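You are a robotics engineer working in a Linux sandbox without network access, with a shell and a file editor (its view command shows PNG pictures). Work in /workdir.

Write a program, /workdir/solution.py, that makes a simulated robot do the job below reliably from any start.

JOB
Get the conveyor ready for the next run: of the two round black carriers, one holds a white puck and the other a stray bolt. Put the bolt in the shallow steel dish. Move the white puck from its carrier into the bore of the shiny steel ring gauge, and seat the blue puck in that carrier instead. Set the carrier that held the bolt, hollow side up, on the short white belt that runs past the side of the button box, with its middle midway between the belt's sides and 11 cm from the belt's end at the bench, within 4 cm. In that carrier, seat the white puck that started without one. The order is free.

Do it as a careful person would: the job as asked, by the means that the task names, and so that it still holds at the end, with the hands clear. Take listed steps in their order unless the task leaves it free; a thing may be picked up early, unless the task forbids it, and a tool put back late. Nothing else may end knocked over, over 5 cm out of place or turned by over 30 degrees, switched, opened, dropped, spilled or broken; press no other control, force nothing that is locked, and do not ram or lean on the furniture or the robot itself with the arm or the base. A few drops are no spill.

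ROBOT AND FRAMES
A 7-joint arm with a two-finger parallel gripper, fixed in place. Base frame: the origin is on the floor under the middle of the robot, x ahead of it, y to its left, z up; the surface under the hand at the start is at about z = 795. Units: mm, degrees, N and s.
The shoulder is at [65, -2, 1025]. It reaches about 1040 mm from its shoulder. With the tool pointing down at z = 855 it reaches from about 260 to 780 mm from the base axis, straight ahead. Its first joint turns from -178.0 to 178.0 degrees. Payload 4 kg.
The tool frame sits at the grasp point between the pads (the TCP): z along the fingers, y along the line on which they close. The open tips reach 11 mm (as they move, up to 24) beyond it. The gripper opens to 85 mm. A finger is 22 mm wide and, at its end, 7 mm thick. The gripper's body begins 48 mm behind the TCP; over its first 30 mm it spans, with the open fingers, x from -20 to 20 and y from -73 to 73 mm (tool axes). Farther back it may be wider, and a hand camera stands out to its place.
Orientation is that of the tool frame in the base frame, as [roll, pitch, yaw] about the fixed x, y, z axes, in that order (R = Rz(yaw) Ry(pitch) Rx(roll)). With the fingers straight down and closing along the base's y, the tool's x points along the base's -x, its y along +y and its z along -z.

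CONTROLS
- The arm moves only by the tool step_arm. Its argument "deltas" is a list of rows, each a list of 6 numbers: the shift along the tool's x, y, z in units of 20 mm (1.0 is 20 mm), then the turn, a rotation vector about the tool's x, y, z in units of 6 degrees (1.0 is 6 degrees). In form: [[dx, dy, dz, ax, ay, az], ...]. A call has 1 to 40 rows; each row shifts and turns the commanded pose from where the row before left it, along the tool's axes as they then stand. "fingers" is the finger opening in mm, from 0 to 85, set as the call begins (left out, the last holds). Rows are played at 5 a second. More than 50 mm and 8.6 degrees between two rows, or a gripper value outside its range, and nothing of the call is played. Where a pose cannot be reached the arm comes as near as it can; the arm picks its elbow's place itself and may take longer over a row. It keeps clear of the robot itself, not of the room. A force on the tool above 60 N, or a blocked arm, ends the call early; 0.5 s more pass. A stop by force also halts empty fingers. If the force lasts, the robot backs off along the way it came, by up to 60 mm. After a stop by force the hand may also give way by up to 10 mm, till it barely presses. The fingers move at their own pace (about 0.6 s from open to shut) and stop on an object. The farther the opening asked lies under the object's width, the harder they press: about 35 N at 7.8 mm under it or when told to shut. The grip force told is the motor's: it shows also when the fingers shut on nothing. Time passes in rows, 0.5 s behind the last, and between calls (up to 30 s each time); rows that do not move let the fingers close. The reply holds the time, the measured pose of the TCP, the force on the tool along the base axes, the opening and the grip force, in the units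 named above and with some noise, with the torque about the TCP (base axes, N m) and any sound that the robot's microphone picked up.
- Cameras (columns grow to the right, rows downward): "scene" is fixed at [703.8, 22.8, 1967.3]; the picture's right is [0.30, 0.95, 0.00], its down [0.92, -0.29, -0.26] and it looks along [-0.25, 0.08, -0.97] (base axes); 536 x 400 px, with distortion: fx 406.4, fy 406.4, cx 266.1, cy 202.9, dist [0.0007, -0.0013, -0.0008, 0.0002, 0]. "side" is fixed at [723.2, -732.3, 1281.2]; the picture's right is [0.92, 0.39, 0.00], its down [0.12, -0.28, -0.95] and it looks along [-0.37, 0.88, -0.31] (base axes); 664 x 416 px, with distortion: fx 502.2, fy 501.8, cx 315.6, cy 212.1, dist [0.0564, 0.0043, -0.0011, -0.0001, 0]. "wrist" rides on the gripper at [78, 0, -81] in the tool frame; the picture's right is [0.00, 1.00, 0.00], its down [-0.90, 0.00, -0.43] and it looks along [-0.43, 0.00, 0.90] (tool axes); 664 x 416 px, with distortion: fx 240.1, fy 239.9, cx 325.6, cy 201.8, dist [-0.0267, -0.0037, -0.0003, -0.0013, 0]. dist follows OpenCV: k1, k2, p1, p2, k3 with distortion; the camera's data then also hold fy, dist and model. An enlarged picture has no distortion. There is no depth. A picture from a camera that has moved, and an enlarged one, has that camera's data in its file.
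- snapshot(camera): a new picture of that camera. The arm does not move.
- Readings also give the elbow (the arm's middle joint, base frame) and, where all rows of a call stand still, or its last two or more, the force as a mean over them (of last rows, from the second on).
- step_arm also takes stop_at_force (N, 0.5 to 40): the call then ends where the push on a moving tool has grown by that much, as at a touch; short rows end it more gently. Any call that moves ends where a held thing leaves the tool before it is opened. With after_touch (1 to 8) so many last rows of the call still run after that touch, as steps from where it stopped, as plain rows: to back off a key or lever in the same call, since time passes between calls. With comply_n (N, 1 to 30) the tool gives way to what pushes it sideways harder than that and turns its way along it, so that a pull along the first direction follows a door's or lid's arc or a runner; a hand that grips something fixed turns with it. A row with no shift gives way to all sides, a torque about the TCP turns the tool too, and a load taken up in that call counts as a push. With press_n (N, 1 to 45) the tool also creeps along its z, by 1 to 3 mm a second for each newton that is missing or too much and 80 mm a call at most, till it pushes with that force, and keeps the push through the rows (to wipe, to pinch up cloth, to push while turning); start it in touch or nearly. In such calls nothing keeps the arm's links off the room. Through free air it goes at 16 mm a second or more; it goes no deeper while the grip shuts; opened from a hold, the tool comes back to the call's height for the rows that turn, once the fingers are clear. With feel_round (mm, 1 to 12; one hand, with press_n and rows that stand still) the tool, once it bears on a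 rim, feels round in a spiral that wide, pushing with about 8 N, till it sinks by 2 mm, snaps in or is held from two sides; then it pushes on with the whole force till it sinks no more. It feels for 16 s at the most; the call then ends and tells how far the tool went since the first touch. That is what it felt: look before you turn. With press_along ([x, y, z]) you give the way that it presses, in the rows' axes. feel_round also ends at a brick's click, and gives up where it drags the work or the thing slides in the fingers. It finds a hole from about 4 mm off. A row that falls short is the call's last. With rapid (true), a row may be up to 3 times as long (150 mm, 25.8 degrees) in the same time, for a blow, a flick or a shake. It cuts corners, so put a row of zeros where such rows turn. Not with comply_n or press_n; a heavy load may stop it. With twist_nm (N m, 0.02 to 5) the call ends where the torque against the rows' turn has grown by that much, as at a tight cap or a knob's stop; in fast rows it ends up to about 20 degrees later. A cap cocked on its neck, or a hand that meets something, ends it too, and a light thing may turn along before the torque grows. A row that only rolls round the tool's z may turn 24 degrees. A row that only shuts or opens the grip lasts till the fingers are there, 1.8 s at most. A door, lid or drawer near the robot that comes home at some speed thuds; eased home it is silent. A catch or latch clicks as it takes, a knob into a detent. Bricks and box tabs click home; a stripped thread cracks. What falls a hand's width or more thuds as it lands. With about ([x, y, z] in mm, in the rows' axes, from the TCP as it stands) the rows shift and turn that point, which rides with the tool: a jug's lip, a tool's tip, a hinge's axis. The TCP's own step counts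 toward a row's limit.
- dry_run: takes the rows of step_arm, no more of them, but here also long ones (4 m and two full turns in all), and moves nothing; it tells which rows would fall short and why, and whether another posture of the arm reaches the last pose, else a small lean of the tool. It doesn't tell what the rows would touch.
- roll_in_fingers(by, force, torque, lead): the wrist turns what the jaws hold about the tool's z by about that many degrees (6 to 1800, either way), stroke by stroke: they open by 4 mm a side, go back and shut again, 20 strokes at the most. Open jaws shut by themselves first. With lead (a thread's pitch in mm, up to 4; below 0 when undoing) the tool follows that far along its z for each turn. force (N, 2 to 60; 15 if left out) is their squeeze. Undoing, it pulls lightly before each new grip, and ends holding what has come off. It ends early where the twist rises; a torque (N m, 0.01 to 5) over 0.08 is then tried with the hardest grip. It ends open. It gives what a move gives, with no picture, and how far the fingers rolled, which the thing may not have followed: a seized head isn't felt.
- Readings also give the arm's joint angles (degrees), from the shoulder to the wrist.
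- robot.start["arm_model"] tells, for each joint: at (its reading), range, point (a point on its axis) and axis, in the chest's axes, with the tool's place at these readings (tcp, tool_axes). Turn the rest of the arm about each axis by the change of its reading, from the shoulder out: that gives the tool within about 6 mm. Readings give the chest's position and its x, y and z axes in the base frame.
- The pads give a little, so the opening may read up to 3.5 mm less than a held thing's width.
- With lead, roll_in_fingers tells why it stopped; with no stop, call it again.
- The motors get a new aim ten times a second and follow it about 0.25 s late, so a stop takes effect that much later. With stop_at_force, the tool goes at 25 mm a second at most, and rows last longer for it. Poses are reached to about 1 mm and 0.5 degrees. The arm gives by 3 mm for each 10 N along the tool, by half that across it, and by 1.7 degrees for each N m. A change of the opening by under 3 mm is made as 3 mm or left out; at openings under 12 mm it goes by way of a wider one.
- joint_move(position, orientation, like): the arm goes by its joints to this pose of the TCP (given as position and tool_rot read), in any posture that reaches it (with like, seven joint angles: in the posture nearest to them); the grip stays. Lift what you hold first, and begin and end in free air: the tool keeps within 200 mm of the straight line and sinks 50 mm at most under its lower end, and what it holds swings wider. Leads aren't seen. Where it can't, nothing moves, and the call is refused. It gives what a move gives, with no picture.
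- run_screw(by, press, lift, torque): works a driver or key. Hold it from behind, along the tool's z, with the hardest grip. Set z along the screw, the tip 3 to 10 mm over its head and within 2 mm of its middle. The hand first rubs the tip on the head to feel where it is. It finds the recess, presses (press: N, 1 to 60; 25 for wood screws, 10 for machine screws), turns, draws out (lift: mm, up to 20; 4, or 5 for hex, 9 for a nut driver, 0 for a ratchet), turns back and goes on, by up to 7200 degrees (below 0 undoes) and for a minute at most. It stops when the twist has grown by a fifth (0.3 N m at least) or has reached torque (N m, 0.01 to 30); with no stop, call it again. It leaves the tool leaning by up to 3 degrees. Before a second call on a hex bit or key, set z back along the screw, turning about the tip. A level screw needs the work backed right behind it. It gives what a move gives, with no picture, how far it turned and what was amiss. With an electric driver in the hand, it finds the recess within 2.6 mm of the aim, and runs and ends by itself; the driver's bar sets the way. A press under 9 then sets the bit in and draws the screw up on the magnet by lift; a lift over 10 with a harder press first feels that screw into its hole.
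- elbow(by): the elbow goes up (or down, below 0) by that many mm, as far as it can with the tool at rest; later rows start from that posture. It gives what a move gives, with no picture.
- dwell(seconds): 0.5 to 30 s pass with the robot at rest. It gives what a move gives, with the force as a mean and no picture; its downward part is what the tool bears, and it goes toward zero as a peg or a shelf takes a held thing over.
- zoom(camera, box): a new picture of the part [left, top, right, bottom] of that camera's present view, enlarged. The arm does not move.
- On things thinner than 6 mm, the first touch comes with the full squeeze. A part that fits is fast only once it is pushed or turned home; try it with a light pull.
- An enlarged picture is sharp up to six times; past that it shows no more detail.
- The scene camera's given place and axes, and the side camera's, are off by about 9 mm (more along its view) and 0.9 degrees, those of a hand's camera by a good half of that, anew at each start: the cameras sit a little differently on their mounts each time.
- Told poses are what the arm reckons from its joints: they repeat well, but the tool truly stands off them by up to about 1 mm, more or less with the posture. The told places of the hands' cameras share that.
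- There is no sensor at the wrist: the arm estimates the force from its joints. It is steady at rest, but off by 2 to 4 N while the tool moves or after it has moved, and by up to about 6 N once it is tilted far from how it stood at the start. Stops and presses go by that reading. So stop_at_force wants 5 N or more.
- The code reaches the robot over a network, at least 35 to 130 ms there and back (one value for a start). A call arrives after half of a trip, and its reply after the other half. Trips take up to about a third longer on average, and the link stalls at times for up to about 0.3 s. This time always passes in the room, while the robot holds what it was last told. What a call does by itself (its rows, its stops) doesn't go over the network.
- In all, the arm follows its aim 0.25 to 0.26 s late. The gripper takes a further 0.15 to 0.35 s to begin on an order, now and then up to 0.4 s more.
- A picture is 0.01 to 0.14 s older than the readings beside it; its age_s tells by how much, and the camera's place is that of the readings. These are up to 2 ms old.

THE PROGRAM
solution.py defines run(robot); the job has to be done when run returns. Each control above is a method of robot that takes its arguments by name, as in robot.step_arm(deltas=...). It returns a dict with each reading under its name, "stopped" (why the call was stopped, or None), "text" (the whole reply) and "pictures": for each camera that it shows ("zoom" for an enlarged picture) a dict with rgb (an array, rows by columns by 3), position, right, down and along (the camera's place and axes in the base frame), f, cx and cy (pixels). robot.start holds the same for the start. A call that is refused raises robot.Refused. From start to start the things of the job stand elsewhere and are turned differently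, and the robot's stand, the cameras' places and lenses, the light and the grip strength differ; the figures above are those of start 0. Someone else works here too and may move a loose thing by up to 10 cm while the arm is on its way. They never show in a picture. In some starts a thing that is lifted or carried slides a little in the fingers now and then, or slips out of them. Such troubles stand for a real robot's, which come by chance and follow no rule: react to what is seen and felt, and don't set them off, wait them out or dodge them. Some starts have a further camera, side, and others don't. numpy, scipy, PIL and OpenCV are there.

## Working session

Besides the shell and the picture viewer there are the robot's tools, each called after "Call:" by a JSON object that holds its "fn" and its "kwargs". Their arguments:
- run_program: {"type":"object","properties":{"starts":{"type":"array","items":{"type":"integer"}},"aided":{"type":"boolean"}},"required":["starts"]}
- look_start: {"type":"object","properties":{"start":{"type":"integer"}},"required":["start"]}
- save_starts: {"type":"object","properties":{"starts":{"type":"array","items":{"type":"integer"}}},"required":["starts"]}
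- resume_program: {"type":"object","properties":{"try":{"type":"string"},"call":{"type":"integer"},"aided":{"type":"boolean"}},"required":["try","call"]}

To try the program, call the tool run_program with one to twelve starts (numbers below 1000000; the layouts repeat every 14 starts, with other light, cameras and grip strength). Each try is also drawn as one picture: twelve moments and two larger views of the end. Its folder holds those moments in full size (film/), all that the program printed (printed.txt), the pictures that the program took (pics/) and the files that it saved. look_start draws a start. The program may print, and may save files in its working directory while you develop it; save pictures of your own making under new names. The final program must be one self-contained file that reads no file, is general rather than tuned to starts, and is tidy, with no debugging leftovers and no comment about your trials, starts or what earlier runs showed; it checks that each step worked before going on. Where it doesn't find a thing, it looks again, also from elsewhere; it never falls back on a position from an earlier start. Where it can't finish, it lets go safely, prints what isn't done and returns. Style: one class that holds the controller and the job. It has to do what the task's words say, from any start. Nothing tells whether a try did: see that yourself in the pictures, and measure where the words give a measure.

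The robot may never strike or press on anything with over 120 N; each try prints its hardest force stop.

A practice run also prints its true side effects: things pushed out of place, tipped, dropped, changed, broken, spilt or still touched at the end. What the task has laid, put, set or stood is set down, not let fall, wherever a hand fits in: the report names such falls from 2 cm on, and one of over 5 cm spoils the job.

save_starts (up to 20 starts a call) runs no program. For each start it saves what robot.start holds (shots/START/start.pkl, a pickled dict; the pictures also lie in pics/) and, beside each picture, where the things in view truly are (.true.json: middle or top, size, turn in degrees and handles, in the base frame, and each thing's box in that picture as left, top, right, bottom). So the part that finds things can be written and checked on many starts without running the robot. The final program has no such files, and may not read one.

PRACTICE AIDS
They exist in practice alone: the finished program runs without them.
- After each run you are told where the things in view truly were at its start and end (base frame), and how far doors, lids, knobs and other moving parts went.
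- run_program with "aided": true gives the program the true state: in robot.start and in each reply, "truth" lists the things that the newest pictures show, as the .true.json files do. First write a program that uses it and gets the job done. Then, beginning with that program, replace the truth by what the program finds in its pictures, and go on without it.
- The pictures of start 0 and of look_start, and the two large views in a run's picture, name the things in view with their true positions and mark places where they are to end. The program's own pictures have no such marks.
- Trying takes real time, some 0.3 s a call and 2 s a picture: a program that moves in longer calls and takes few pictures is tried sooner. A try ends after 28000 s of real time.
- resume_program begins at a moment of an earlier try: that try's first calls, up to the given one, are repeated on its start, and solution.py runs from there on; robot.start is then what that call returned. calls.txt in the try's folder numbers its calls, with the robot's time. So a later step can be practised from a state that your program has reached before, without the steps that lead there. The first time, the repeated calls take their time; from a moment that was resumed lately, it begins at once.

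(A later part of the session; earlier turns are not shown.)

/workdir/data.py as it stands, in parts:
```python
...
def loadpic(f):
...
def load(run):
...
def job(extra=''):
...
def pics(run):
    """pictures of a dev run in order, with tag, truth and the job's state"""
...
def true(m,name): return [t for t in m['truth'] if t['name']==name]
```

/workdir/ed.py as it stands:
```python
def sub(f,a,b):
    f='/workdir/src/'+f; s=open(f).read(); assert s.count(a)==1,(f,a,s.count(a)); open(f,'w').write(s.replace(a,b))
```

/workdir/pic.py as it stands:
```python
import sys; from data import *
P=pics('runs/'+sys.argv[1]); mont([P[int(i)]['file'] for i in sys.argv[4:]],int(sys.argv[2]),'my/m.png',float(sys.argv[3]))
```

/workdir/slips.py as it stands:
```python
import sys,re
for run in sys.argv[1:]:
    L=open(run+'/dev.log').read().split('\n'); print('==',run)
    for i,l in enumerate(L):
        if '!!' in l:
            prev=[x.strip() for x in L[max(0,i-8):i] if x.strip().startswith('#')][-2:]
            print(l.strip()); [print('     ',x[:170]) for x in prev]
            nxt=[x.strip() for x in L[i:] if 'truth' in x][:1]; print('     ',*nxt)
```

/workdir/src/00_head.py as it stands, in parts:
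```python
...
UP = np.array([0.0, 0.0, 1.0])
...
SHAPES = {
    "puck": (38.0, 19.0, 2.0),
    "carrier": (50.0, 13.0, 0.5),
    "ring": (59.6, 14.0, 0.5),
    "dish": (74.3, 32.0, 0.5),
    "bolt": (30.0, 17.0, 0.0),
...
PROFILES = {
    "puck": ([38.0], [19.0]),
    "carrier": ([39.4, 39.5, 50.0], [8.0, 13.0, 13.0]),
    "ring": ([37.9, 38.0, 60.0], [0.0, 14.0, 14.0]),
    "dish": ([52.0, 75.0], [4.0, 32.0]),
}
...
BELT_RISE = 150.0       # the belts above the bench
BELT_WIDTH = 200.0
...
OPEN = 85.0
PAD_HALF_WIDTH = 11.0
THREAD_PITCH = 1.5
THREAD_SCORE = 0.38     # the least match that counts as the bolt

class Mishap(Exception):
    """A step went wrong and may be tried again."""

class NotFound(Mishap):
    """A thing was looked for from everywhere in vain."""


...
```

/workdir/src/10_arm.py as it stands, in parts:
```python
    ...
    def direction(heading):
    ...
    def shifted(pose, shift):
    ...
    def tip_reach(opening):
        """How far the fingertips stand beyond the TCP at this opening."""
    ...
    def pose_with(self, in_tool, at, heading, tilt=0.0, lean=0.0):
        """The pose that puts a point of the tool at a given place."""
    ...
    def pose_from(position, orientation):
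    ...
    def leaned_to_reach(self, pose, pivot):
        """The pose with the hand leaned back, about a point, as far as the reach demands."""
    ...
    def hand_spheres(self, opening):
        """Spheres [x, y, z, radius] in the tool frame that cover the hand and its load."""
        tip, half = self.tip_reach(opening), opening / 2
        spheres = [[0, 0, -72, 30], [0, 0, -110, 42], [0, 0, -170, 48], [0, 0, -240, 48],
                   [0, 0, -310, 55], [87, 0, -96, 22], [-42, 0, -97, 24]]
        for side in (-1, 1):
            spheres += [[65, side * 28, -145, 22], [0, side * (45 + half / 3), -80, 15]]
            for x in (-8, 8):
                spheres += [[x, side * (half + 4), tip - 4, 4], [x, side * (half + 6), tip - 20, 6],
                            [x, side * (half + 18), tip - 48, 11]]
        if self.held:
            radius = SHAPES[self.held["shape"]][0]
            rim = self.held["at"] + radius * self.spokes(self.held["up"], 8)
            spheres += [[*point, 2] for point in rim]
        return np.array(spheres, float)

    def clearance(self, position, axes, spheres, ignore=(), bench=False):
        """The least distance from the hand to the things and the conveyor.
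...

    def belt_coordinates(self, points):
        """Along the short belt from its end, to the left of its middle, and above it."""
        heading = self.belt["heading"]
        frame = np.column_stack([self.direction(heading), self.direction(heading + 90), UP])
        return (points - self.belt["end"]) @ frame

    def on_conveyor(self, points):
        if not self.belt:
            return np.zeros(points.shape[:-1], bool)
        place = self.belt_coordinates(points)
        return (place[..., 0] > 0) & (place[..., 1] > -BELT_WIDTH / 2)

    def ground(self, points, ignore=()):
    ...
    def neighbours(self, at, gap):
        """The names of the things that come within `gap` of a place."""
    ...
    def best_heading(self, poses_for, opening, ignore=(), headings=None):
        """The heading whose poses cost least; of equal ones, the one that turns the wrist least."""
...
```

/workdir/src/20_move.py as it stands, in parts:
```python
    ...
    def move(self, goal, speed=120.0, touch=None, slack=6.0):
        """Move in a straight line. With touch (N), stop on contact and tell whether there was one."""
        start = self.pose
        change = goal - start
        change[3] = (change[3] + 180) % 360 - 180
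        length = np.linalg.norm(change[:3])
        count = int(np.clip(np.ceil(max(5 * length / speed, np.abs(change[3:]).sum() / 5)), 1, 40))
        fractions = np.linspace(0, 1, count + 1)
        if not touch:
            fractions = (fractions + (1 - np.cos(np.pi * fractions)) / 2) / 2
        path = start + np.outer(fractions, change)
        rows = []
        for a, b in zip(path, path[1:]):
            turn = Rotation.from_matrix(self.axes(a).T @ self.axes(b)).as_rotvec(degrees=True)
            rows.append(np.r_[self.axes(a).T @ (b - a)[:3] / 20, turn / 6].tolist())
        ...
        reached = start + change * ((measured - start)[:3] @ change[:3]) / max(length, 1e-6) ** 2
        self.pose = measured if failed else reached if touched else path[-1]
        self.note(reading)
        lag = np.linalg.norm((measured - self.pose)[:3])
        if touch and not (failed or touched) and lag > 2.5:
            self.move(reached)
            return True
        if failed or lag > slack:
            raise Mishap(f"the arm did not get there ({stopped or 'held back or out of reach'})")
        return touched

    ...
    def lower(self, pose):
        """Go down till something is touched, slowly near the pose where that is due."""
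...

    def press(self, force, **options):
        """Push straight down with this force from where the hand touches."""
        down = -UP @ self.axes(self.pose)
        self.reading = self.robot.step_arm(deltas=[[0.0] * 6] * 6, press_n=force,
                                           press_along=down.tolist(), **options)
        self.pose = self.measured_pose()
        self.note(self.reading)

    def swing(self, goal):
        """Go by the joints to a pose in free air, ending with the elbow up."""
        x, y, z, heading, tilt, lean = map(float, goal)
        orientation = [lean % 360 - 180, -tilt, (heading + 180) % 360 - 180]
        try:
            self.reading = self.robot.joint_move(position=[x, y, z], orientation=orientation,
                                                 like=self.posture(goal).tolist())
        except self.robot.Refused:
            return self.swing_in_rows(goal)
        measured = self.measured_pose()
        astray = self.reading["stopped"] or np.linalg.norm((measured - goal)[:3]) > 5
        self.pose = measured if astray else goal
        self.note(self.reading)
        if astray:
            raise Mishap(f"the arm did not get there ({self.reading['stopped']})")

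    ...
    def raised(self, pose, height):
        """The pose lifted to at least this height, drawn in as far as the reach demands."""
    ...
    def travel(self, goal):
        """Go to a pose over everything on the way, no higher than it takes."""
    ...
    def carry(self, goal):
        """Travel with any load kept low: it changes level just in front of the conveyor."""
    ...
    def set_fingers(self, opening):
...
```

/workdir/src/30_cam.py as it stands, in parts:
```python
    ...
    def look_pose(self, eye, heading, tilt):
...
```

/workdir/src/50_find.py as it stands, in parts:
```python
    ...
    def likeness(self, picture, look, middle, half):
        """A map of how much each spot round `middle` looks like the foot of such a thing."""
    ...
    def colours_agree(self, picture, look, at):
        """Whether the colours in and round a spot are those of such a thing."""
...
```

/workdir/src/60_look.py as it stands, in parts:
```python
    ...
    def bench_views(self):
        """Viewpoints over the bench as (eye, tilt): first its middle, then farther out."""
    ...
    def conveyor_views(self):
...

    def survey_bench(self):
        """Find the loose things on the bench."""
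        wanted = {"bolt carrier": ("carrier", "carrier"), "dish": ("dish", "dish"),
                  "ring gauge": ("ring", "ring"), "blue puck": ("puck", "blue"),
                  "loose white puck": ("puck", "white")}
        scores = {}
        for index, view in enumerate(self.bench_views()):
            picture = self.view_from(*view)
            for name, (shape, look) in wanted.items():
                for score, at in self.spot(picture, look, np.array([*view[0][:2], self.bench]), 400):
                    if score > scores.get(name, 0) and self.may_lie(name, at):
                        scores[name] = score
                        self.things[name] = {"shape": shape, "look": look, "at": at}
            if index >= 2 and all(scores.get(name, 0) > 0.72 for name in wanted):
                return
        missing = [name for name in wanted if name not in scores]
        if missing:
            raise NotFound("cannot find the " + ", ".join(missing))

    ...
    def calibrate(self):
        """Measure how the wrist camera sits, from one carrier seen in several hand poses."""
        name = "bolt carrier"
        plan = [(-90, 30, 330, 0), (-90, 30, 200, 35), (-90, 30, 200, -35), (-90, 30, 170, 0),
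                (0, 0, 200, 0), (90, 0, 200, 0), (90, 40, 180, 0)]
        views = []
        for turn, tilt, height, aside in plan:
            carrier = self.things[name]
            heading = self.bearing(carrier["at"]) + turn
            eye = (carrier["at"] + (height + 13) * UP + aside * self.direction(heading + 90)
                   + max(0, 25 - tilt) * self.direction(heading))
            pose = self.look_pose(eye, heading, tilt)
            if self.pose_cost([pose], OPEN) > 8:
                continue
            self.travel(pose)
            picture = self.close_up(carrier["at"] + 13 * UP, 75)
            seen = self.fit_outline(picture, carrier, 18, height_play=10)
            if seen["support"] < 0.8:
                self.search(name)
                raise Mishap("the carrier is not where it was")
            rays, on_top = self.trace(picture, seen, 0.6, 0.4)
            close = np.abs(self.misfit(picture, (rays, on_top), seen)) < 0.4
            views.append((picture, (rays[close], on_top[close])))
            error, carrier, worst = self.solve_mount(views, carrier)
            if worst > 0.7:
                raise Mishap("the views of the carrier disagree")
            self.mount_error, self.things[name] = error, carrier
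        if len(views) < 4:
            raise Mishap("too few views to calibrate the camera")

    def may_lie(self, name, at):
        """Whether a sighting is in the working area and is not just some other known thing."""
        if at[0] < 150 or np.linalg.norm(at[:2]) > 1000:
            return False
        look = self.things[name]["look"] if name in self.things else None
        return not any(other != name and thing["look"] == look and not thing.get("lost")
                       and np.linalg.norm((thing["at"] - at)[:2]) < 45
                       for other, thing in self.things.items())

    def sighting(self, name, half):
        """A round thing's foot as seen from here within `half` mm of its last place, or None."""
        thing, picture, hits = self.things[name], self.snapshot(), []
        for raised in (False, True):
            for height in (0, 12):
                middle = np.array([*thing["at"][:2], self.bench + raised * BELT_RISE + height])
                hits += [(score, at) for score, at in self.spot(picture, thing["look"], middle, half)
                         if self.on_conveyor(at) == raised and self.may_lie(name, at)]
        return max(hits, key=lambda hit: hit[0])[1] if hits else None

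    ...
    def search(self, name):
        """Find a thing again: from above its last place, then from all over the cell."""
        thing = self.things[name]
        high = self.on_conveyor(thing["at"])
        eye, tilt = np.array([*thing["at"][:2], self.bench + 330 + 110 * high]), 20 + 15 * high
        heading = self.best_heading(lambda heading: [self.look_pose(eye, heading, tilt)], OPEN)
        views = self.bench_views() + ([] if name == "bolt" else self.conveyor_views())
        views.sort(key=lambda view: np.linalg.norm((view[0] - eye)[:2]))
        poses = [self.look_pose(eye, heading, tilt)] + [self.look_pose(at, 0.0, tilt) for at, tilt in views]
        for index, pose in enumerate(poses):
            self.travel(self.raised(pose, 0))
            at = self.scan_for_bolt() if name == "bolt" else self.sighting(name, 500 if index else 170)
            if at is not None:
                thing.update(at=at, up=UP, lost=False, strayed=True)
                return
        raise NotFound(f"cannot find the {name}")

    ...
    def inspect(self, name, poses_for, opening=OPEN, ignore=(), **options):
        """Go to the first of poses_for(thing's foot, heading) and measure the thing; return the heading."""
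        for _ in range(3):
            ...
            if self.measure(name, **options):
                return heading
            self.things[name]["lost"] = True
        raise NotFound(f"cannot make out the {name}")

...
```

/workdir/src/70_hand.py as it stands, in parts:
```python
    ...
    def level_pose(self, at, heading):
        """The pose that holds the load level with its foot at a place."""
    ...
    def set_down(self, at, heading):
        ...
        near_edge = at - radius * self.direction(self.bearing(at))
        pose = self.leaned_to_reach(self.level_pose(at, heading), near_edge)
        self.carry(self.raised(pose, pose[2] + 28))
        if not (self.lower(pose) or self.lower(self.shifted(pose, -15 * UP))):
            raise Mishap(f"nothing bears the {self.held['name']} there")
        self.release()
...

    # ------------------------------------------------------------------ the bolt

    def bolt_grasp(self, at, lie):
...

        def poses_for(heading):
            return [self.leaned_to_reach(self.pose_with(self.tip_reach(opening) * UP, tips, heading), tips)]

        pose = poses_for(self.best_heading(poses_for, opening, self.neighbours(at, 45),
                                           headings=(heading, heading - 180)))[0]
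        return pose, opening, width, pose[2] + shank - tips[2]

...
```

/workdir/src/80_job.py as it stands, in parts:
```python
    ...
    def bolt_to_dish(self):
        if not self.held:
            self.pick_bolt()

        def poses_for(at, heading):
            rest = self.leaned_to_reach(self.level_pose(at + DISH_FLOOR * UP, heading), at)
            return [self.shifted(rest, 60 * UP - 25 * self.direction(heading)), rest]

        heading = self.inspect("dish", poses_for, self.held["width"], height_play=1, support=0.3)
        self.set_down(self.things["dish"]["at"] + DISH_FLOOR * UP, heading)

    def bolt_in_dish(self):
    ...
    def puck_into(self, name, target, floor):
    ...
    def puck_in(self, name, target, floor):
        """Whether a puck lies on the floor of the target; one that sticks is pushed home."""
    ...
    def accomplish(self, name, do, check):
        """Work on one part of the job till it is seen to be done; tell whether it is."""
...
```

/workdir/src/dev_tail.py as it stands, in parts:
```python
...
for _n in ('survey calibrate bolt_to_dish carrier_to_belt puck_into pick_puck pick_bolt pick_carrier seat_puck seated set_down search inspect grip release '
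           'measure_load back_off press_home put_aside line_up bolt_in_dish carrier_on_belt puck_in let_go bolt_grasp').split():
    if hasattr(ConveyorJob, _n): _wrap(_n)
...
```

```bash
cd /workdir && python3 slips.py runs/016_start18 | head -30; ls runs/016_start18 runs/016_start18/film | head -40; cat data.py; cat src/inject_part.txt
```

```text
== runs/016_start18
!! Mishap('the bolt carrier slipped out of the fingers')
      #69 step_arm {'fingers': 0.0} t 124.8 [405.5, 132.0, 827.3] [-180.0, -0.1, -20.0] F [0.9, -0.2, 2.3] w 11.8 31.1
      #70 step_arm  t 126.1 [405.3, 132.0, 857.4] [-180.0, -0.1, -20.0] F [1.4, -1.3, -0.8] w 0.0 23.1 stopped in row 3: the held thing left the tool; the commanded pose is now
      truth bolt:450,535,808/0 dish:449,530,799/ puck:746,364,963/0 puck:213,127,804/0 carrier:391,90,801/0 puck:545,98,804/0 gauge:390,266,802/0
!! Mishap('the loose white puck slipped out of the fingers')
      #108 joint_move  t 192.8 [543.9, 139.1, 866.1] [-180.0, -31.0, 29.1] F [2.4, -0.7, 0.8] w 36.1 2.8 the held thing left the tool; the commanded pose is now the measured on
      #109 dwell {'seconds': 0.5} t 193.8 [544.0, 139.9, 866.2] [-179.4, -31.2, 28.9] F [1.9, -0.7, -0.1] w 0.0 24.8
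      truth bolt:450,535,808/0 dish:449,530,799/ puck:746,364,963/0 puck:213,127,804/0 carrier:737,165,951/0 puck:544,131,804/0 gauge:390,266,802/0 carrier:746,364,952/0
!! Mishap('the carried white puck slipped out of the fingers')
      #147 step_arm  t 246.5 [745.8, 365.0, 1008.2] [179.9, -30.2, 30.1] F [2.2, 1.6, 0.1] w 48.3 3.6 stopped in row 3: the held thing left the tool; the commanded pose is now 
      #148 dwell {'seconds': 0.5} t 247.6 [745.8, 365.0, 1008.2] [179.9, -30.2, 30.1] F [2.1, 1.5, 0.1] w 0.0 24.2
      truth bolt:450,535,808/0 dish:449,530,799/ puck:746,365,963/0 puck:213,127,804/0 carrier:737,165,951/0 puck:737,164,962/0 carrier:746,364,952/0
!! Mishap('the carried white puck slipped out of the fingers')
      #165 step_arm  t 267.5 [578.5, 365.5, 1008.2] [179.9, -30.0, 30.0] F [0.4, 0.4, -0.1] w 9.9 2.7 stopped in row 8: the held thing left the tool; the commanded pose is now 
      #166 dwell {'seconds': 0.5} t 268.6 [578.8, 365.5, 1007.7] [179.9, -30.0, 30.0] F [0.9, 0.4, -0.1] w 0.0 22.6
      truth bolt:450,535,808/0 dish:449,530,799/ puck:635,379,804/180 puck:213,127,804/0 carrier:737,165,951/0 puck:737,164,962/0 carrier:746,364,952/0 gauge:390,266,802/0
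!! Mishap('the arm did not get there (stopped in row 6: the force on the tool passed its limit at 63 N (the readings are from after the stop); the commanded pose is now the measured one)')
      #198 joint_move  t 317.1 [608.3, 391.4, 1004.2] [-180.0, -30.0, -50.0] F [2.8, -0.9, 0.7] w 85.1 0.0
      #199 step_arm  t 319.1 [630.3, 408.8, 937.6] [-170.8, -29.5, -54.2] F [-7.6, -7.0, 5.1] w 81.7 0.0 stopped in row 6: the force on the tool passed its limit at 63 N (the r
      truth bolt:450,535,808/0 dish:449,530,799/ puck:635,379,804/180 puck:213,127,804/0 carrier:737,165,951/0 puck:737,164,962/0 carrier:746,364,952/0 gauge:390,266,802/0
!! Mishap('the arm did not get there (stopped in row 6: the force on the tool passed its limit at 64 N (the readings are from after the stop); the commanded pose is now the measured one)')
      #208 joint_move  t 333.6 [608.1, 394.3, 1004.5] [179.8, -30.1, -49.7] F [3.1, 0.3, 1.1] w 85.1 0.0
      #209 step_arm  t 335.6 [627.8, 407.9, 937.8] [-170.6, -29.6, -54.3] F [-5.9, -6.0, 7.2] w 82.1 0.0 stopped in row 6: the force on the tool passed its limit at 64 N (the r
      truth bolt:450,535,808/0 dish:449,530,799/ puck:635,379,804/180 puck:213,127,804/0 carrier:737,165,951/0 puck:737,164,962/0 carrier:746,364,952/0 gauge:390,266,802/0
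!! Mishap('the arm did not get there (stopped in row 6: the force on the tool passed its limit at 66 N (the readings are from after the stop); the commanded pose is now the measured one)')
      #218 joint_move  t 349.3 [607.9, 394.4, 1005.0] [-179.9, -30.0, -49.9] F [3.0, -1.1, 0.9] w 85.1 0.0
      #219 step_arm  t 351.2 [627.1, 407.8, 938.1] [-170.4, -29.5, -54.3] F [-6.4, -6.6, 4.3] w 82.5 0.0 stopped in row 6: the force on the tool passed its limit at 66 N (the r
      truth bolt:450,535,808/0 dish:449,530,799/ puck:635,379,804/180 puck:213,127,804/0 carrier:737,165,951/0 puck:737,164,962/0 carrier:746,364,952/0 gauge:390,266,802/0
!! Mishap('the arm did not get there (stopped in row 6: the force on the tool passed its limit at 66 N (the readings are from after the stop); the commanded pose is now the measured one)')
runs/016_start18:
calls.txt
dev.log
film
film.png
pics
pics.pkl
printed.txt
solution.py
states.pkl

runs/016_start18/film:
00_0s.png
01_61s.png
02_85s.png
03_125s.png
04_182s.png
05_256s.png
06_322s.png
07_446s.png
08_615s.png
09_800s.png
10_890s.png
11_1006s.png
import json,glob,pickle,os,numpy as np,cv2
from mont import mont
def loadpic(f):
    p=json.load(open(f[:-4]+'.json'))
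    p={k:(np.array(v,float) if isinstance(v,list) else v) for k,v in p.items()}
    p['rgb']=cv2.imread(f)[:,:,::-1].copy(); p['file']=f
    return p
RUNS=sorted(glob.glob('runs/005_*')+glob.glob('runs/006_*'))
def load(run):
    tags=json.load(open(run+'/tags.json'))
    fs=[f for f in sorted(glob.glob(run+'/pics/*.png')) if not os.path.basename(f).startswith('000')]
    assert len(fs)==len(tags)
    out=[]
    for t,f in zip(tags,fs):
        p=loadpic(f); p['tag']=t[0]; p['reading']={'position':t[1],'tool_rot':t[2],'joint angles':t[3]}; out.append(p)
    T=json.load(open(run+'/truth.json'))
    tr=lambda n:[np.array(t.get('centre',t.get('top'))) for t in T if t['name']==n]
    return out,tr
def job(extra=''):
    src=''.join(open(f).read() for f in sorted(glob.glob('src/[0-9]*.py')))
    ns={'__name__':'sol'}; exec(compile(src,'sol','exec'),ns)
    class R: start=pickle.load(open('shots/0/start.pkl','rb'))
    j=ns['ConveyorJob'](R); j.ns=ns
    return j
def pics(run):
    """pictures of a dev run in order, with tag, truth and the job's state"""
    meta=pickle.load(open(run+'/pics.pkl','rb')); st=pickle.load(open(run+'/states.pkl','rb'))
    fs=[f for f in sorted(glob.glob(run+'/pics/*.png'),key=lambda f:int(os.path.basename(f).split('_')[0])) if not os.path.basename(f).startswith('000')]
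    assert len(fs)==len(meta),(len(fs),len(meta))
    for m,f in zip(meta,fs): m['file']=f; m['state']=pickle.loads(st[m['call']-1])
    return meta
def true(m,name): return [t for t in m['truth'] if t['name']==name]
_DROPS = {}
class _Dropper:
    """dev only: opens the fingers at random points of a carry"""
    def __init__(s, robot):
        s._r = robot; s.start = robot.start; s.Refused = robot.Refused
        s.rng = np.random.default_rng(int(robot.start['pictures']['wrist']['rgb'].sum()) % 100000 + SEED)
    def __getattr__(s, n):
        def call(**k):
            j = _N.get('job'); f = getattr(s._r, n)
            if not (j and j.held and _DROPS.get(j.held['name'], 0) < LIMIT.get(j.held['shape'], 2)): return f(**k)
            w = min(85.0, j.held['width'] + (4 if j.held['shape'] == 'carrier' else 9))
            if n == 'step_arm' and len(k['deltas']) >= 6 and 'stop_at_force' not in k and 'press_n' not in k and s.rng.random() < PROB:
                d = k['deltas']; i = int(s.rng.integers(0, len(d) - 2))
                if i: f(deltas=d[:i])
                r = f(deltas=d[i:i + 5], fingers=w)
            elif n == 'joint_move' and s.rng.random() < PROB / 2:
                r0 = np.array(j.reading['position']); t = s.rng.uniform(0.2, 0.9); goal = np.array(k['position'])
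                try: f(**dict(k, position=(r0 + t * (goal - r0)).tolist()))
                except s.Refused: return f(**k)
                r = s._r.step_arm(deltas=[[0.0] * 6] * 3, fingers=w)
            else: return f(**k)
            _DROPS[j.held['name']] = _DROPS.get(j.held['name'], 0) + 1
            _log('INJECTED DROP', j.held['name'], r['position']); s._r.dwell(seconds=0.5)
            r = s._r.step_arm(deltas=[[0.0] * 6], fingers=0.0); r['stopped'] = 'the held thing left the tool'
            return r
        return call
_plain_run = run
def run(robot): _plain_run(_Dropper(robot))
```

View /workdir/start0/pics/000_side.png

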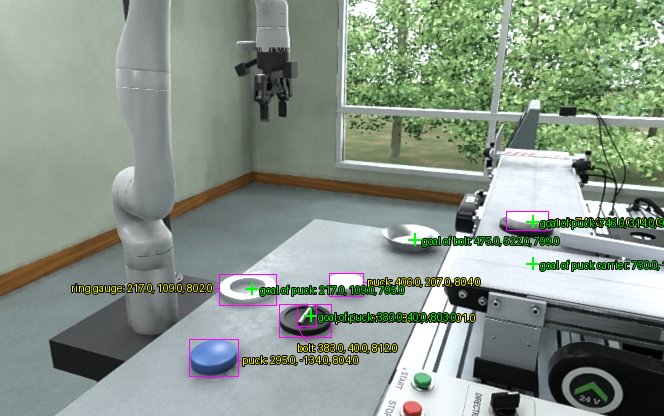

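```bash
cd /workdir && grep -n "pic\[" runs/016_start18/dev.log | sed -n 45,75p | cut -c1-80; sed -n '/#166 dwell/,/#199/p' runs/016_start18/dev.log | grep -v truth | cut -c1-200 | head -70
```

```text
367:      #153 snapshot -> pic[44]
371:    #155 zoom -> pic[45]
376:  #156 zoom -> pic[46]
385:      #159 zoom -> pic[47]
392:    #162 zoom -> pic[48]
415:      #169 snapshot -> pic[49]
419:      #171 snapshot -> pic[50]
423:      #173 snapshot -> pic[51]
427:      #175 snapshot -> pic[52]
431:      #177 snapshot -> pic[53]
435:      #179 snapshot -> pic[54]
439:      #181 snapshot -> pic[55]
443:      #183 snapshot -> pic[56]
447:      #185 snapshot -> pic[57]
451:      #187 snapshot -> pic[58]
455:      #189 snapshot -> pic[59]
459:      #191 snapshot -> pic[60]
464:    #194 zoom -> pic[61]
469:  #195 zoom -> pic[62]
488:    #204 zoom -> pic[63]
493:  #205 zoom -> pic[64]
512:    #214 zoom -> pic[65]
517:  #215 zoom -> pic[66]
536:    #224 zoom -> pic[67]
541:  #225 zoom -> pic[68]
560:    #234 zoom -> pic[69]
565:  #235 zoom -> pic[70]
584:    #244 zoom -> pic[71]
589:  #245 zoom -> pic[72]
608:    #254 zoom -> pic[73]
613:  #255 zoom -> pic[74]
        #166 dwell {'seconds': 0.5} t 268.6 [578.8, 365.5, 1007.7] [179.9, -30.0, 30.0] F [0.9, 0.4, -0.1] w 0.0 22.6  
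              in hand [-53.85  16.05 204.15] tilt 180
        !! Mishap('the carried white puck slipped out of the fingers')
> back_off () call 166
  #167 step_arm  t 269.9 [578.9, 365.8, 1043.3] [179.9, -30.0, 30.0] F [1.3, 0.6, -1.0] w 0.0 22.4  
> puck_in (carried white puck, ring gauge, 0.00) call 167
  > inspect (carried white puck, .) call 167
    > search (carried white puck) call 167
      #168 joint_move  t 271.3 [537.9, 342.3, 1022.5] [179.8, -20.2, 30.0] F [0.6, 0.3, 0.3] w 0.0 21.9  
      #169 snapshot -> pic[49]
      sighting (170) -> None
      #170 joint_move  t 274.3 [562.9, 380.4, 1170.8] [-179.9, -30.1, 0.1] F [1.8, -1.0, -0.6] w 0.0 22.2  
      #171 snapshot -> pic[50]
      sighting (500) -> None
      #172 joint_move  t 276.8 [463.6, 449.7, 1168.0] [-179.9, -14.2, 0.0] F [1.8, -0.3, 0.3] w 0.0 22.3  
      #173 snapshot -> pic[51]
      sighting (500) -> None
      #174 joint_move  t 279.6 [653.2, 249.4, 1170.9] [-179.8, -29.9, -0.1] F [1.3, -0.3, 0.7] w 0.0 22.3  
      #175 snapshot -> pic[52]
      sighting (500) -> None
      #176 joint_move  t 281.8 [562.2, 200.0, 1171.9] [-179.8, -30.2, -0.1] F [2.3, 0.2, -0.1] w 0.0 23.0  
      #177 snapshot -> pic[53]
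      sighting (500) -> None
      #178 joint_move  t 283.9 [464.1, 200.0, 1167.8] [180.0, -14.0, -0.2] F [1.9, 1.1, 1.8] w 0.0 22.2  
      #179 snapshot -> pic[54]
      sighting (500) -> None
      #180 joint_move  t 286.1 [473.1, 200.1, 1171.8] [179.9, -29.9, 0.0] F [1.4, -0.4, 0.8] w 0.0 22.5  
      #181 snapshot -> pic[55]
      sighting (500) -> None
      #182 joint_move  t 289.0 [344.1, 449.9, 1167.3] [-179.9, -13.9, 0.2] F [1.6, 0.1, -0.1] w 0.0 22.7  
      #183 snapshot -> pic[56]
      sighting (500) -> None
      #184 joint_move  t 291.9 [343.9, 199.6, 1167.7] [-179.7, -13.9, 0.2] F [0.9, -1.1, -0.7] w 0.0 22.1  
      #185 snapshot -> pic[57]
      sighting (500) -> None
      #186 joint_move  t 296.2 [300.1, 549.5, 1167.9] [180.0, -13.7, 0.2] F [1.2, 0.9, 1.1] w 0.0 22.5  
      #187 snapshot -> pic[58]
      sighting (500) -> None
      #188 joint_move  t 300.8 [563.3, -0.1, 1171.5] [-179.8, -29.9, -0.2] F [2.1, 1.2, -0.7] w 0.0 22.4  
      #189 snapshot -> pic[59]
      sighting (500) -> None
      #190 joint_move  t 303.1 [343.5, -50.3, 1167.4] [179.8, -14.3, -0.1] F [3.0, -0.2, 1.2] w 0.0 22.7  
      #191 snapshot -> pic[60]
      sighting (500) -> [627.78 367.35 807.  ]
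    #192 joint_move  t 307.9 [601.0, 367.0, 1004.5] [179.8, -29.9, 0.1] F [2.5, 0.9, -0.1] w 0.0 22.0  
    #193 step_arm  t 309.4 [601.1, 367.3, 908.3] [179.8, -30.0, 0.0] F [1.3, -0.6, 0.5] w 0.0 22.8  
    #194 zoom -> pic[61]
    resting_plane  -> (943.02, [0.6 0.  0. ])
    fit_outline ({shape=puck at=[627.78 367.35 807.  ] up=[-0.51  0.    0.86]}, 10.00, 8.00) -> {shape=puck at=[637.76 379.34 797.73] up=[-0.51 -0.    0.86] support=0.66}
    = 0
  #195 zoom -> pic[62]
  fit_outline ({shape=ring at=[637.76 379.34 795.  ]}, 4.00) -> {shape=ring at=[638.96 384.21 795.42] up=[-0. -0.  1.] support=0.22}
  = False
> puck_into (carried white puck, ring gauge, 0.00) call 195
  > pick_puck (carried white puck, ring gauge, 6.00) call 195
    #196 step_arm {'fingers': 85.0} t 311.3 [601.0, 367.3, 908.7] [179.9, -30.0, 0.0] F [1.7, -0.5, 0.5] w 85.1 0.0  
    > inspect (carried white puck, .) call 196
      #197 step_arm  t 313.8 [600.7, 367.5, 1004.1] [179.9, -30.0, 0.0] F [0.7, -1.1, 1.0] w 85.1 0.0  
      #198 joint_move  t 317.1 [608.3, 391.4, 1004.2] [-180.0, -30.0, -50.0] F [2.8, -0.9, 0.7] w 85.1 0.0  
      #199 step_arm  t 319.1 [630.3, 408.8, 937.6] [-170.8, -29.5, -54.2] F [-7.6, -7.0, 5.1] w 81.7 0.0 stopped in row 6: the force on the tool passed its limit at 63 N (the readings are from af 
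```

```bash
cd /workdir && python3 pic.py 016_start18 2 1.0 49 55 58 60 61 51
```

```text
(no output)
```

View /workdir/my/m.png

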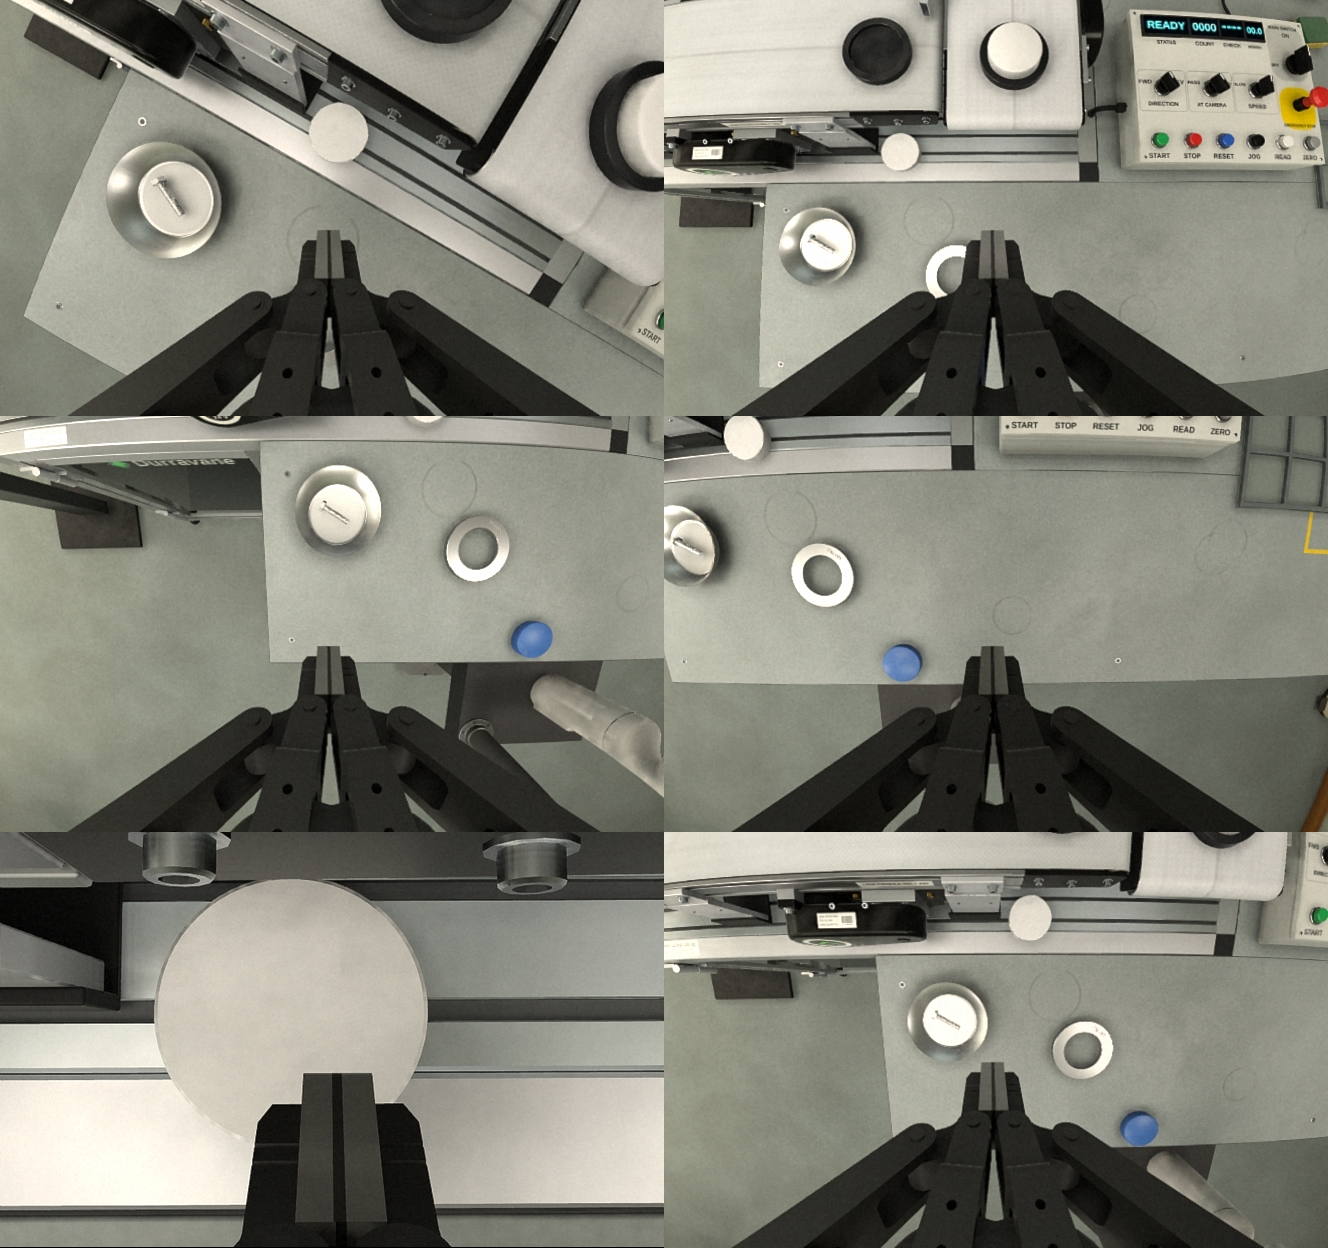

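```bash
cd /workdir && cat > /tmp/e1.py <<'EOF'
from ed import sub
sub('00_head.py', '''class NotFound(Mishap):
    """A thing was looked for from everywhere in vain."""
''', '''class Impasse(Mishap):
    """A step went wrong in a way that trying again is unlikely to mend."""
''')
sub('00_head.py', '''THREAD_PITCH = 1.5
''', '''BOLT_HANG = 55.0        # how far a bolt that swivels in the fingers may hang below them
THREAD_PITCH = 1.5
''')
sub('10_arm.py', '''            spheres += [[*point, 2] for point in rim]
''', '''            spheres += [[*point, 2] for point in rim]
            if self.held["shape"] == "bolt":
                spheres.append([0, 0, tip + BOLT_HANG, 2])
''')
sub('10_arm.py', '''    def belt_coordinates(self, points):''', '''    def body_room(self, pose, ignore):
        """The clearance of the hand without its fingers and its load."""
        spheres = self.hand_spheres(self.reading["gripper_width"])
        return self.clearance(pose[:3], self.axes(pose), spheres[spheres[:, 2] < -60], ignore)

    def belt_coordinates(self, points):''')
sub('10_arm.py', '''        place = self.belt_coordinates(points)
        return (place[..., 0] > 0) & (place[..., 1] > -BELT_WIDTH / 2)
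''', '''        return np.all(self.belt_coordinates(points) > [0, -BELT_WIDTH / 2, -BELT_RISE / 2], axis=-1)

    def tucked_in(self, thing):
        """By how many mm a thing on the bench lies too far under the conveyor for the hand."""
        along, across, above = self.belt_coordinates(thing["at"])
        beneath = across > -150 and above < -BELT_RISE / 2
        return max(0.0, along + SHAPES[thing["shape"]][0] + 32) if beneath else 0.0
''')
sub('20_move.py', '''        start = self.pose
        change = goal - start
''', '''        start = self.pose
        if self.body_room(goal, self.things) < min(-3, self.body_room(start, self.things)):
            raise Impasse("the hand does not fit past the conveyor")
        change = goal - start
''')
sub('20_move.py', '''            raise Mishap(f"the arm did not get there ({stopped or 'held back or out of reach'})")
''', '''            trouble = Impasse if stopped else Mishap
            raise trouble(f"the arm did not get there ({stopped or 'held back or out of reach'})")
''')
sub('20_move.py', '''    def press(self, force, **options):
        """Push straight down with this force from where the hand touches."""
        down = -UP @ self.axes(self.pose)
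        self.reading = self.robot.step_arm(deltas=[[0.0] * 6] * 6, press_n=force,
                                           press_along=down.tolist(), **options)
''', '''    def press(self, force, shift=np.zeros(3), **options):
        """Push straight down with this force from where the hand touches, then slide by `shift`."""
        axes = self.axes(self.pose)
        count = min(34, int(np.ceil(np.linalg.norm(shift) / 5)))
        rows = [[0.0] * 6] * 6 + [[*(shift @ axes / 20 / count).tolist(), 0.0, 0.0, 0.0] for _ in range(count)]
        self.reading = self.robot.step_arm(deltas=rows, press_n=force,
                                           press_along=(-UP @ axes).tolist(), **options)
''')
sub('20_move.py', '''            raise Mishap(f"the arm did not get there ({self.reading['stopped']})")''', '''            raise Impasse(f"the arm did not get there ({self.reading['stopped']})")''')
import re
for f in ('60_look.py','80_job.py'):
    s=open('src/'+f).read().replace('NotFound','Impasse'); open('src/'+f,'w').write(s)
sub('60_look.py', '''                hits += [(score, at) for score, at in self.spot(picture, thing["look"], middle, half)
                         if self.on_conveyor(at) == raised and self.may_lie(name, at)]
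''', '''                hits += [(score, at) for score, at in self.spot(picture, thing["look"], middle, half)
                         if self.on_conveyor(at) == raised and self.may_lie(name, at)]
''')
sub('60_look.py', '''        if at[0] < 150 or np.linalg.norm(at[:2]) > 1000:
            return False
''', '''        if at[0] < 150 or np.linalg.norm(at[:2]) > 1000:
            return False
        if self.belt and not self.on_conveyor(at) and self.belt_coordinates(at)[0] > 60:
            return False
''')
sub('60_look.py', '''        high = self.on_conveyor(thing["at"])
        eye, tilt = np.array([*thing["at"][:2], self.bench + 330 + 110 * high]), 20 + 15 * high
        heading = self.best_heading(lambda heading: [self.look_pose(eye, heading, tilt)], OPEN)
        views = self.bench_views() + ([] if name == "bolt" else self.conveyor_views())
        views.sort(key=lambda view: np.linalg.norm((view[0] - eye)[:2]))
        poses = [self.look_pose(eye, heading, tilt)] + [self.look_pose(at, 0.0, tilt) for at, tilt in views]
        for index, pose in enumerate(poses):
''', '''        if not self.held:
            self.set_fingers(OPEN)
        high = self.on_conveyor(thing["at"])
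        eye = np.array([*thing["at"][:2], self.bench + 330 + 110 * high])
        views = self.bench_views() + ([] if name == "bolt" else self.conveyor_views())
        poses = [self.look_pose(at, 0.0, tilt) for at, tilt in views]
        poses += [self.easy_look(self.belt["end"] + [-240, across, 130], 25, (-90, 90)) for across in (0, 220)]
        poses.sort(key=lambda pose: np.linalg.norm((pose[:3] - eye)[:2]))
        for index, pose in enumerate([self.easy_look(eye, 20 + 15 * high), *poses]):
''')
sub('60_look.py', '''    def survey_bench(self):''', '''    def easy_look(self, eye, tilt, headings=None):
        """The most comfortable pose with the camera at this viewpoint."""
        heading = self.best_heading(lambda heading: [self.look_pose(eye, heading, tilt)], OPEN, (), headings)
        return self.look_pose(eye, heading, tilt)

    def survey_bench(self):''')
sub('60_look.py', '''                self.search(name)
            at = self.things[name]["at"]
''', '''                self.search(name)
            thing = self.things[name]
            if thing["shape"] in ("puck", "carrier") and self.tucked_in(thing) and not self.held:
                self.draw_out(name)
                raise Mishap(f"the {name} lay under the conveyor and had to be drawn out")
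            at = thing["at"]
''')
sub('60_look.py', '''                return heading
            self.things[name]["lost"] = True
''', '''                return heading
            thing["lost"] = True
''')
sub('70_hand.py', '''        pose = self.leaned_to_reach(self.level_pose(at, heading), near_edge)
        self.carry(self.raised(pose, pose[2] + 28))
''', '''        pose = self.leaned_to_reach(self.level_pose(at, heading), near_edge)
        self.carry(self.raised(pose, pose[2] + 28 + BOLT_HANG * (self.held["shape"] == "bolt")))
''')
sub('70_hand.py', '''    # ------------------------------------------------------------------ the bolt
''', '''    def drag(self, name, spot, shift):
        """Lay the shut fingertips on a spot of a thing, coming from where it is to go, and draw it there."""
        heading = self.belt["heading"]
        corner = np.array([-PAD_HALF_WIDTH, 0.0, self.tip_reach(0)])
        self.set_fingers(0)
        poses = [self.pose_with(corner, spot, heading, tilt) for tilt in range(15, 61, 5)]
        pose = max(poses, key=lambda pose: min(15, self.body_room(pose, [name]),
                                               self.body_room(self.shifted(pose, shift), [name])))
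        outside = self.shifted(pose, shift + 20 * UP)
        upright = self.pose_with(corner, spot + shift + 60 * UP - 50 * self.direction(heading), heading, 15)
        self.travel(upright)
        self.things[name]["lost"] = True
        try:
            self.move(outside, speed=60)
            self.move(self.shifted(pose, 14 * UP), speed=25, touch=10)
            if self.lower(pose):
                self.press(8, shift)
                self.things[name]["at"] += shift
        finally:
            self.move(outside, speed=40, slack=np.inf)
            self.move(upright)

    def draw_out(self, name):
        """Drag a thing from under the conveyor's edge onto a free part of the bench."""
        thing = self.things[name]
        radius = SHAPES[thing["shape"]][0]
        inward, left = (self.direction(self.belt["heading"] + turn) for turn in (0, 90))
        shifts = [aside * left - (self.tucked_in(thing) + 25) * inward for aside in (0, -40, 40, -80, 80)]
        shift = min(shifts, key=lambda shift: len(set(self.neighbours(thing["at"] + shift, radius)) - {name}))
        spot = np.array([*thing["at"][:2], self.bench + PROFILES[thing["shape"]][1][0]])
        self.drag(name, spot - radius / 2 * inward, shift)

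    # ------------------------------------------------------------------ the bolt
''')
sub('70_hand.py', '''
        def poses_for(heading):
            return [self.look_pose(bolt["at"] + 215 * UP, heading, 22)]

        self.travel(poses_for(self.best_heading(poses_for, OPEN))[0])
''', '''        self.travel(self.easy_look(bolt["at"] + 215 * UP, 22))
''')
sub('80_job.py', '''[self.shifted(rest, 60 * UP - 25 * self.direction(heading)), rest]''', '''[self.shifted(rest, (BOLT_HANG + 45) * UP - 25 * self.direction(heading)), rest]''')
EOF
python3 /tmp/e1.py 2>&1 || PYTHONPATH=. python3 /tmp/e1.py; sed -i 's/measure_load back_off/measure_load drag back_off/' src/dev_tail.py; sh build.sh
cat > t_guard.py <<'EOF'
from data import *
import re,sys
j=job()
for run in sorted(glob.glob('runs/01[456]_*')):
    st=pickle.load(open(run+'/states.pkl','rb')); worst=(999,0)
    for l in open(run+'/dev.log'):
        m=re.search(r'#(\d+) (step_arm|joint_move).* t [\d.]+ (\[.*?\]) (\[.*?\]) F .* w ([\d.]+)',l)
        if not m or int(m[1]) not in st: continue
        vars(j).update(pickle.loads(st[int(m[1])])); j.reading={'gripper_width':float(m[5])}
        r=j.body_room(j.pose_from(eval(m[3]),eval(m[4])),j.things)
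        worst=min(worst,(round(r,1),int(m[1])))
    print(run,worst)
EOF
python3 t_guard.py
```

```text
1465 solution.py
runs/014_start1 (13.4, 53)
runs/014_start10 (38.5, 82)
runs/014_start13 (52.2, 88)
runs/014_start15 (14.3, 53)
runs/014_start16 (23.8, 50)
runs/014_start6 (23.6, 50)
runs/015_start0 (-2.9, 157)
runs/015_start10 (22.2, 84)
runs/015_start12 (23.5, 100)
runs/015_start13 (-8.0, 189)
runs/015_start5 (49.7, 88)
runs/015_start6 (9.6, 141)
runs/016_start17 (57.3, 107)
runs/016_start18 (18.7, 203)
runs/016_start19 (56.3, 95)
runs/016_start21 (51.6, 47)
runs/016_start22 (56.2, 156)
runs/016_start23 (45.4, 89)
runs/016_start24 (31.9, 98)
runs/016_start25 (36.0, 53)
runs/016_start26 (41.9, 85)
runs/016_start3 (56.0, 90)
```

```bash
cd /workdir && cat > t_tuck.py <<'EOF'
from data import *
j=job(); P=pics('runs/016_start18')
for i in range(49,61):
    m=P[i]; vars(j).update(m['state']); pic=loadpic(m['file']); j.snapshot=lambda:pic
    mid=np.array([635,379,795.]); sc=j.likeness(pic,'white',mid,90)
    print(i, j.sighting('carried white puck',500), sc[40:51,40:51].max().round(2), j.colours_agree(pic,'white',mid))
print(j.belt)
EOF
python3 t_tuck.py; python3 - <<'EOF'
import json,glob
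rows=[]
for f in sorted(glob.glob('/workdir/shots/*/**/*scene*.true.json',recursive=True)):
    T=json.load(open(f)); T=T if isinstance(T,list) else T.get('things',T)
    c=[(t['name'],t.get('centre',t.get('top'))) for t in T]
    bx=[p[0] for n,p in c if n=='puck carrier' and p[2]>900]
    if bx: rows.append((f.split('/')[3],[(n,round(p[0]-(bx[0]+4-110))) for n,p in c if n in('puck','puck carrier','ring gauge','scrap dish') and p[2]<900 and p[0]-(bx[0]-106)>-170]))
for r in rows[:20]: print(r)
EOF
```

```text
49 [633.77521683 379.34989091 795.        ] 0.81 True
50 [635.77521683 379.34989091 795.        ] 0.76 True
51 [633.77521683 379.34989091 795.        ] 0.9 True
52 None 0.12 True
53 [637.77521683 381.34989091 795.        ] 0.72 True
54 [633.77521683 379.34989091 795.        ] 0.89 True
55 [633.77521683 379.34989091 795.        ] 0.91 True
56 None 0.51 True
57 None 0.53 True
58 None 0.13 False
59 None 0.59 True
60 [633.77521683 379.34989091 795.        ] 0.68 True
{'end': array([628., 164., 945.]), 'heading': np.float64(0.0)}
('4', [('puck', -95)])
('5', [('puck', -137)])
```

```bash
cd /workdir && python3 - <<'EOF'
from ed import sub
sub('10_arm.py','spheres[spheres[:, 2] < -60]','spheres[spheres[:, 3] > 10]')
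sub('10_arm.py','the hand without its fingers and its load','the hand without its fingertips and its load')
EOF
python3 t_guard.py | awk '{printf "%s %s %s; ", $1,$2,$3}'; echo; grep -B8 -A3 '#189 ' runs/015_start13/dev.log | cut -c1-190; grep -B8 -A3 '#157 ' runs/015_start0/dev.log | cut -c1-190
```

```text
runs/014_start1 (13.4, 53); runs/014_start10 (22.5, 164); runs/014_start13 (20.2, 302); runs/014_start15 (14.3, 53); runs/014_start16 (23.8, 50); runs/014_start6 (23.6, 50); runs/015_start0 (-2.9, 157); runs/015_start10 (8.6, 149); runs/015_start12 (23.5, 100); runs/015_start13 (-8.0, 189); runs/015_start5 (32.5, 192); runs/015_start6 (9.6, 141); runs/016_start17 (24.7, 127); runs/016_start18 (9.9, 203); runs/016_start19 (18.2, 178); runs/016_start21 (24.0, 123); runs/016_start22 (31.0, 118); runs/016_start23 (26.6, 89); runs/016_start24 (19.6, 169); runs/016_start25 (27.9, 151); runs/016_start26 (30.5, 85); runs/016_start3 (26.2, 115); 
      #185 joint_move  t 295.7 [565.9, 379.0, 1005.2] [-179.7, -30.1, -40.1] F [1.0, 0.5, 0.1] w 85.3 0.0  
      #186 step_arm  t 297.4 [566.2, 379.2, 869.3] [-179.9, -30.1, -40.1] F [0.6, 2.8, 0.8] w 85.3 0.0  
      #187 zoom -> pic[56]
         truth bolt:351,634,808/0 dish:354,639,799/ puck:276,308,804/0 puck:586,362,804/0 carrier:739,214,951/0 puck:739,215,962/0 carrier:746,414,952/0 gauge:276,308,802/0
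      resting_plane  -> (795.00, [0. 0. 0.])
      fit_outline ({shape=puck at=[586.96 361.59 793.24] up=[0. 0. 1.] support=0.86}, 10.00, 8.00) -> {shape=puck at=[586.74 361.62 793.31] up=[ 0. -0.  1.] support=1.00}
      = -40
    #188 step_arm  t 298.5 [587.8, 360.6, 836.0] [-179.9, -30.1, -40.1] F [0.8, 2.0, 0.0] w 85.3 0.1  
    #189 step_arm {'stop_at_force': 8} t 300.2 [587.3, 361.0, 813.9] [-179.9, -30.1, -40.0] F [1.3, 1.7, -0.5] w 85.3 0.1  
    #190 zoom -> pic[57]
       truth bolt:351,634,808/0 dish:354,639,799/ puck:276,308,804/0 puck:586,362,804/0 carrier:739,214,951/0 puck:739,215,962/0 carrier:746,414,952/0 gauge:276,308,802/0
    resting_plane  -> (795.00, [0. 0. 0.])
      = -40
    #154 step_arm  t 270.7 [586.8, 322.9, 840.5] [179.9, -29.8, -39.8] F [-0.3, 1.1, -0.4] w 85.2 0.0  
    #155 step_arm {'stop_at_force': 8} t 272.5 [587.3, 322.9, 819.0] [180.0, -29.9, -39.9] F [0.0, 0.8, 0.3] w 85.2 0.1  
    #156 zoom -> pic[44]
       truth bolt:479,526,808/0 dish:475,522,799/ puck:586,325,804/0 puck:295,-134,804/0 carrier:745,114,951/0 puck:745,114,962/0 carrier:746,314,952/0 gauge:217,109,802/0
    resting_plane  -> (795.00, [0. 0. 0.])
    fit_outline ({shape=puck at=[586.68 323.44 794.75] up=[0. 0. 1.] support=0.94}, 6, 8.00) -> {shape=puck at=[586.51 323.43 794.73] up=[-0. -0.  1.] support=0.90}
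    > grip (carried white puck, 70, 80) call 156
      #157 step_arm {'fingers': 0.0} t 274.5 [587.2, 323.0, 819.1] [179.9, -29.8, -39.9] F [-0.2, 0.7, 0.2] w 75.6 34.1  
      #158 step_arm  t 275.7 [587.3, 322.8, 848.4] [179.9, -29.8, -39.9] F [-0.6, 0.5, -0.9] w 75.6 34.3  
            in hand [-8.69 -0.11 11.62] tilt 0
      held {shape=puck at=[-12.81   0.08  20.75] up=[ 0.5   0.   -0.87]}
```

```bash
cd /workdir && sed -n 160,170p runs/016_start18/calls.txt | cut -c1-150; cat > snip1.py <<'EOF'
def test(job, robot):
    name, target = "carried white puck", "ring gauge"
    print(job.accomplish(name, lambda: job.puck_into(name, target, 0.0), lambda: job.puck_in(name, target, 0.0)))
EOF
python3 resume.py 016_start18 166 snip1.py
```

```text
160 259.9 s step_arm
161 261.7 s step_arm
162 261.8 s zoom
163 263.8 s step_arm
164 265.2 s step_arm
165 267.5 s step_arm
166 268.6 s dwell
167 269.9 s step_arm
168 271.3 s joint_move
169 271.4 s snapshot
170 274.3 s joint_move
```

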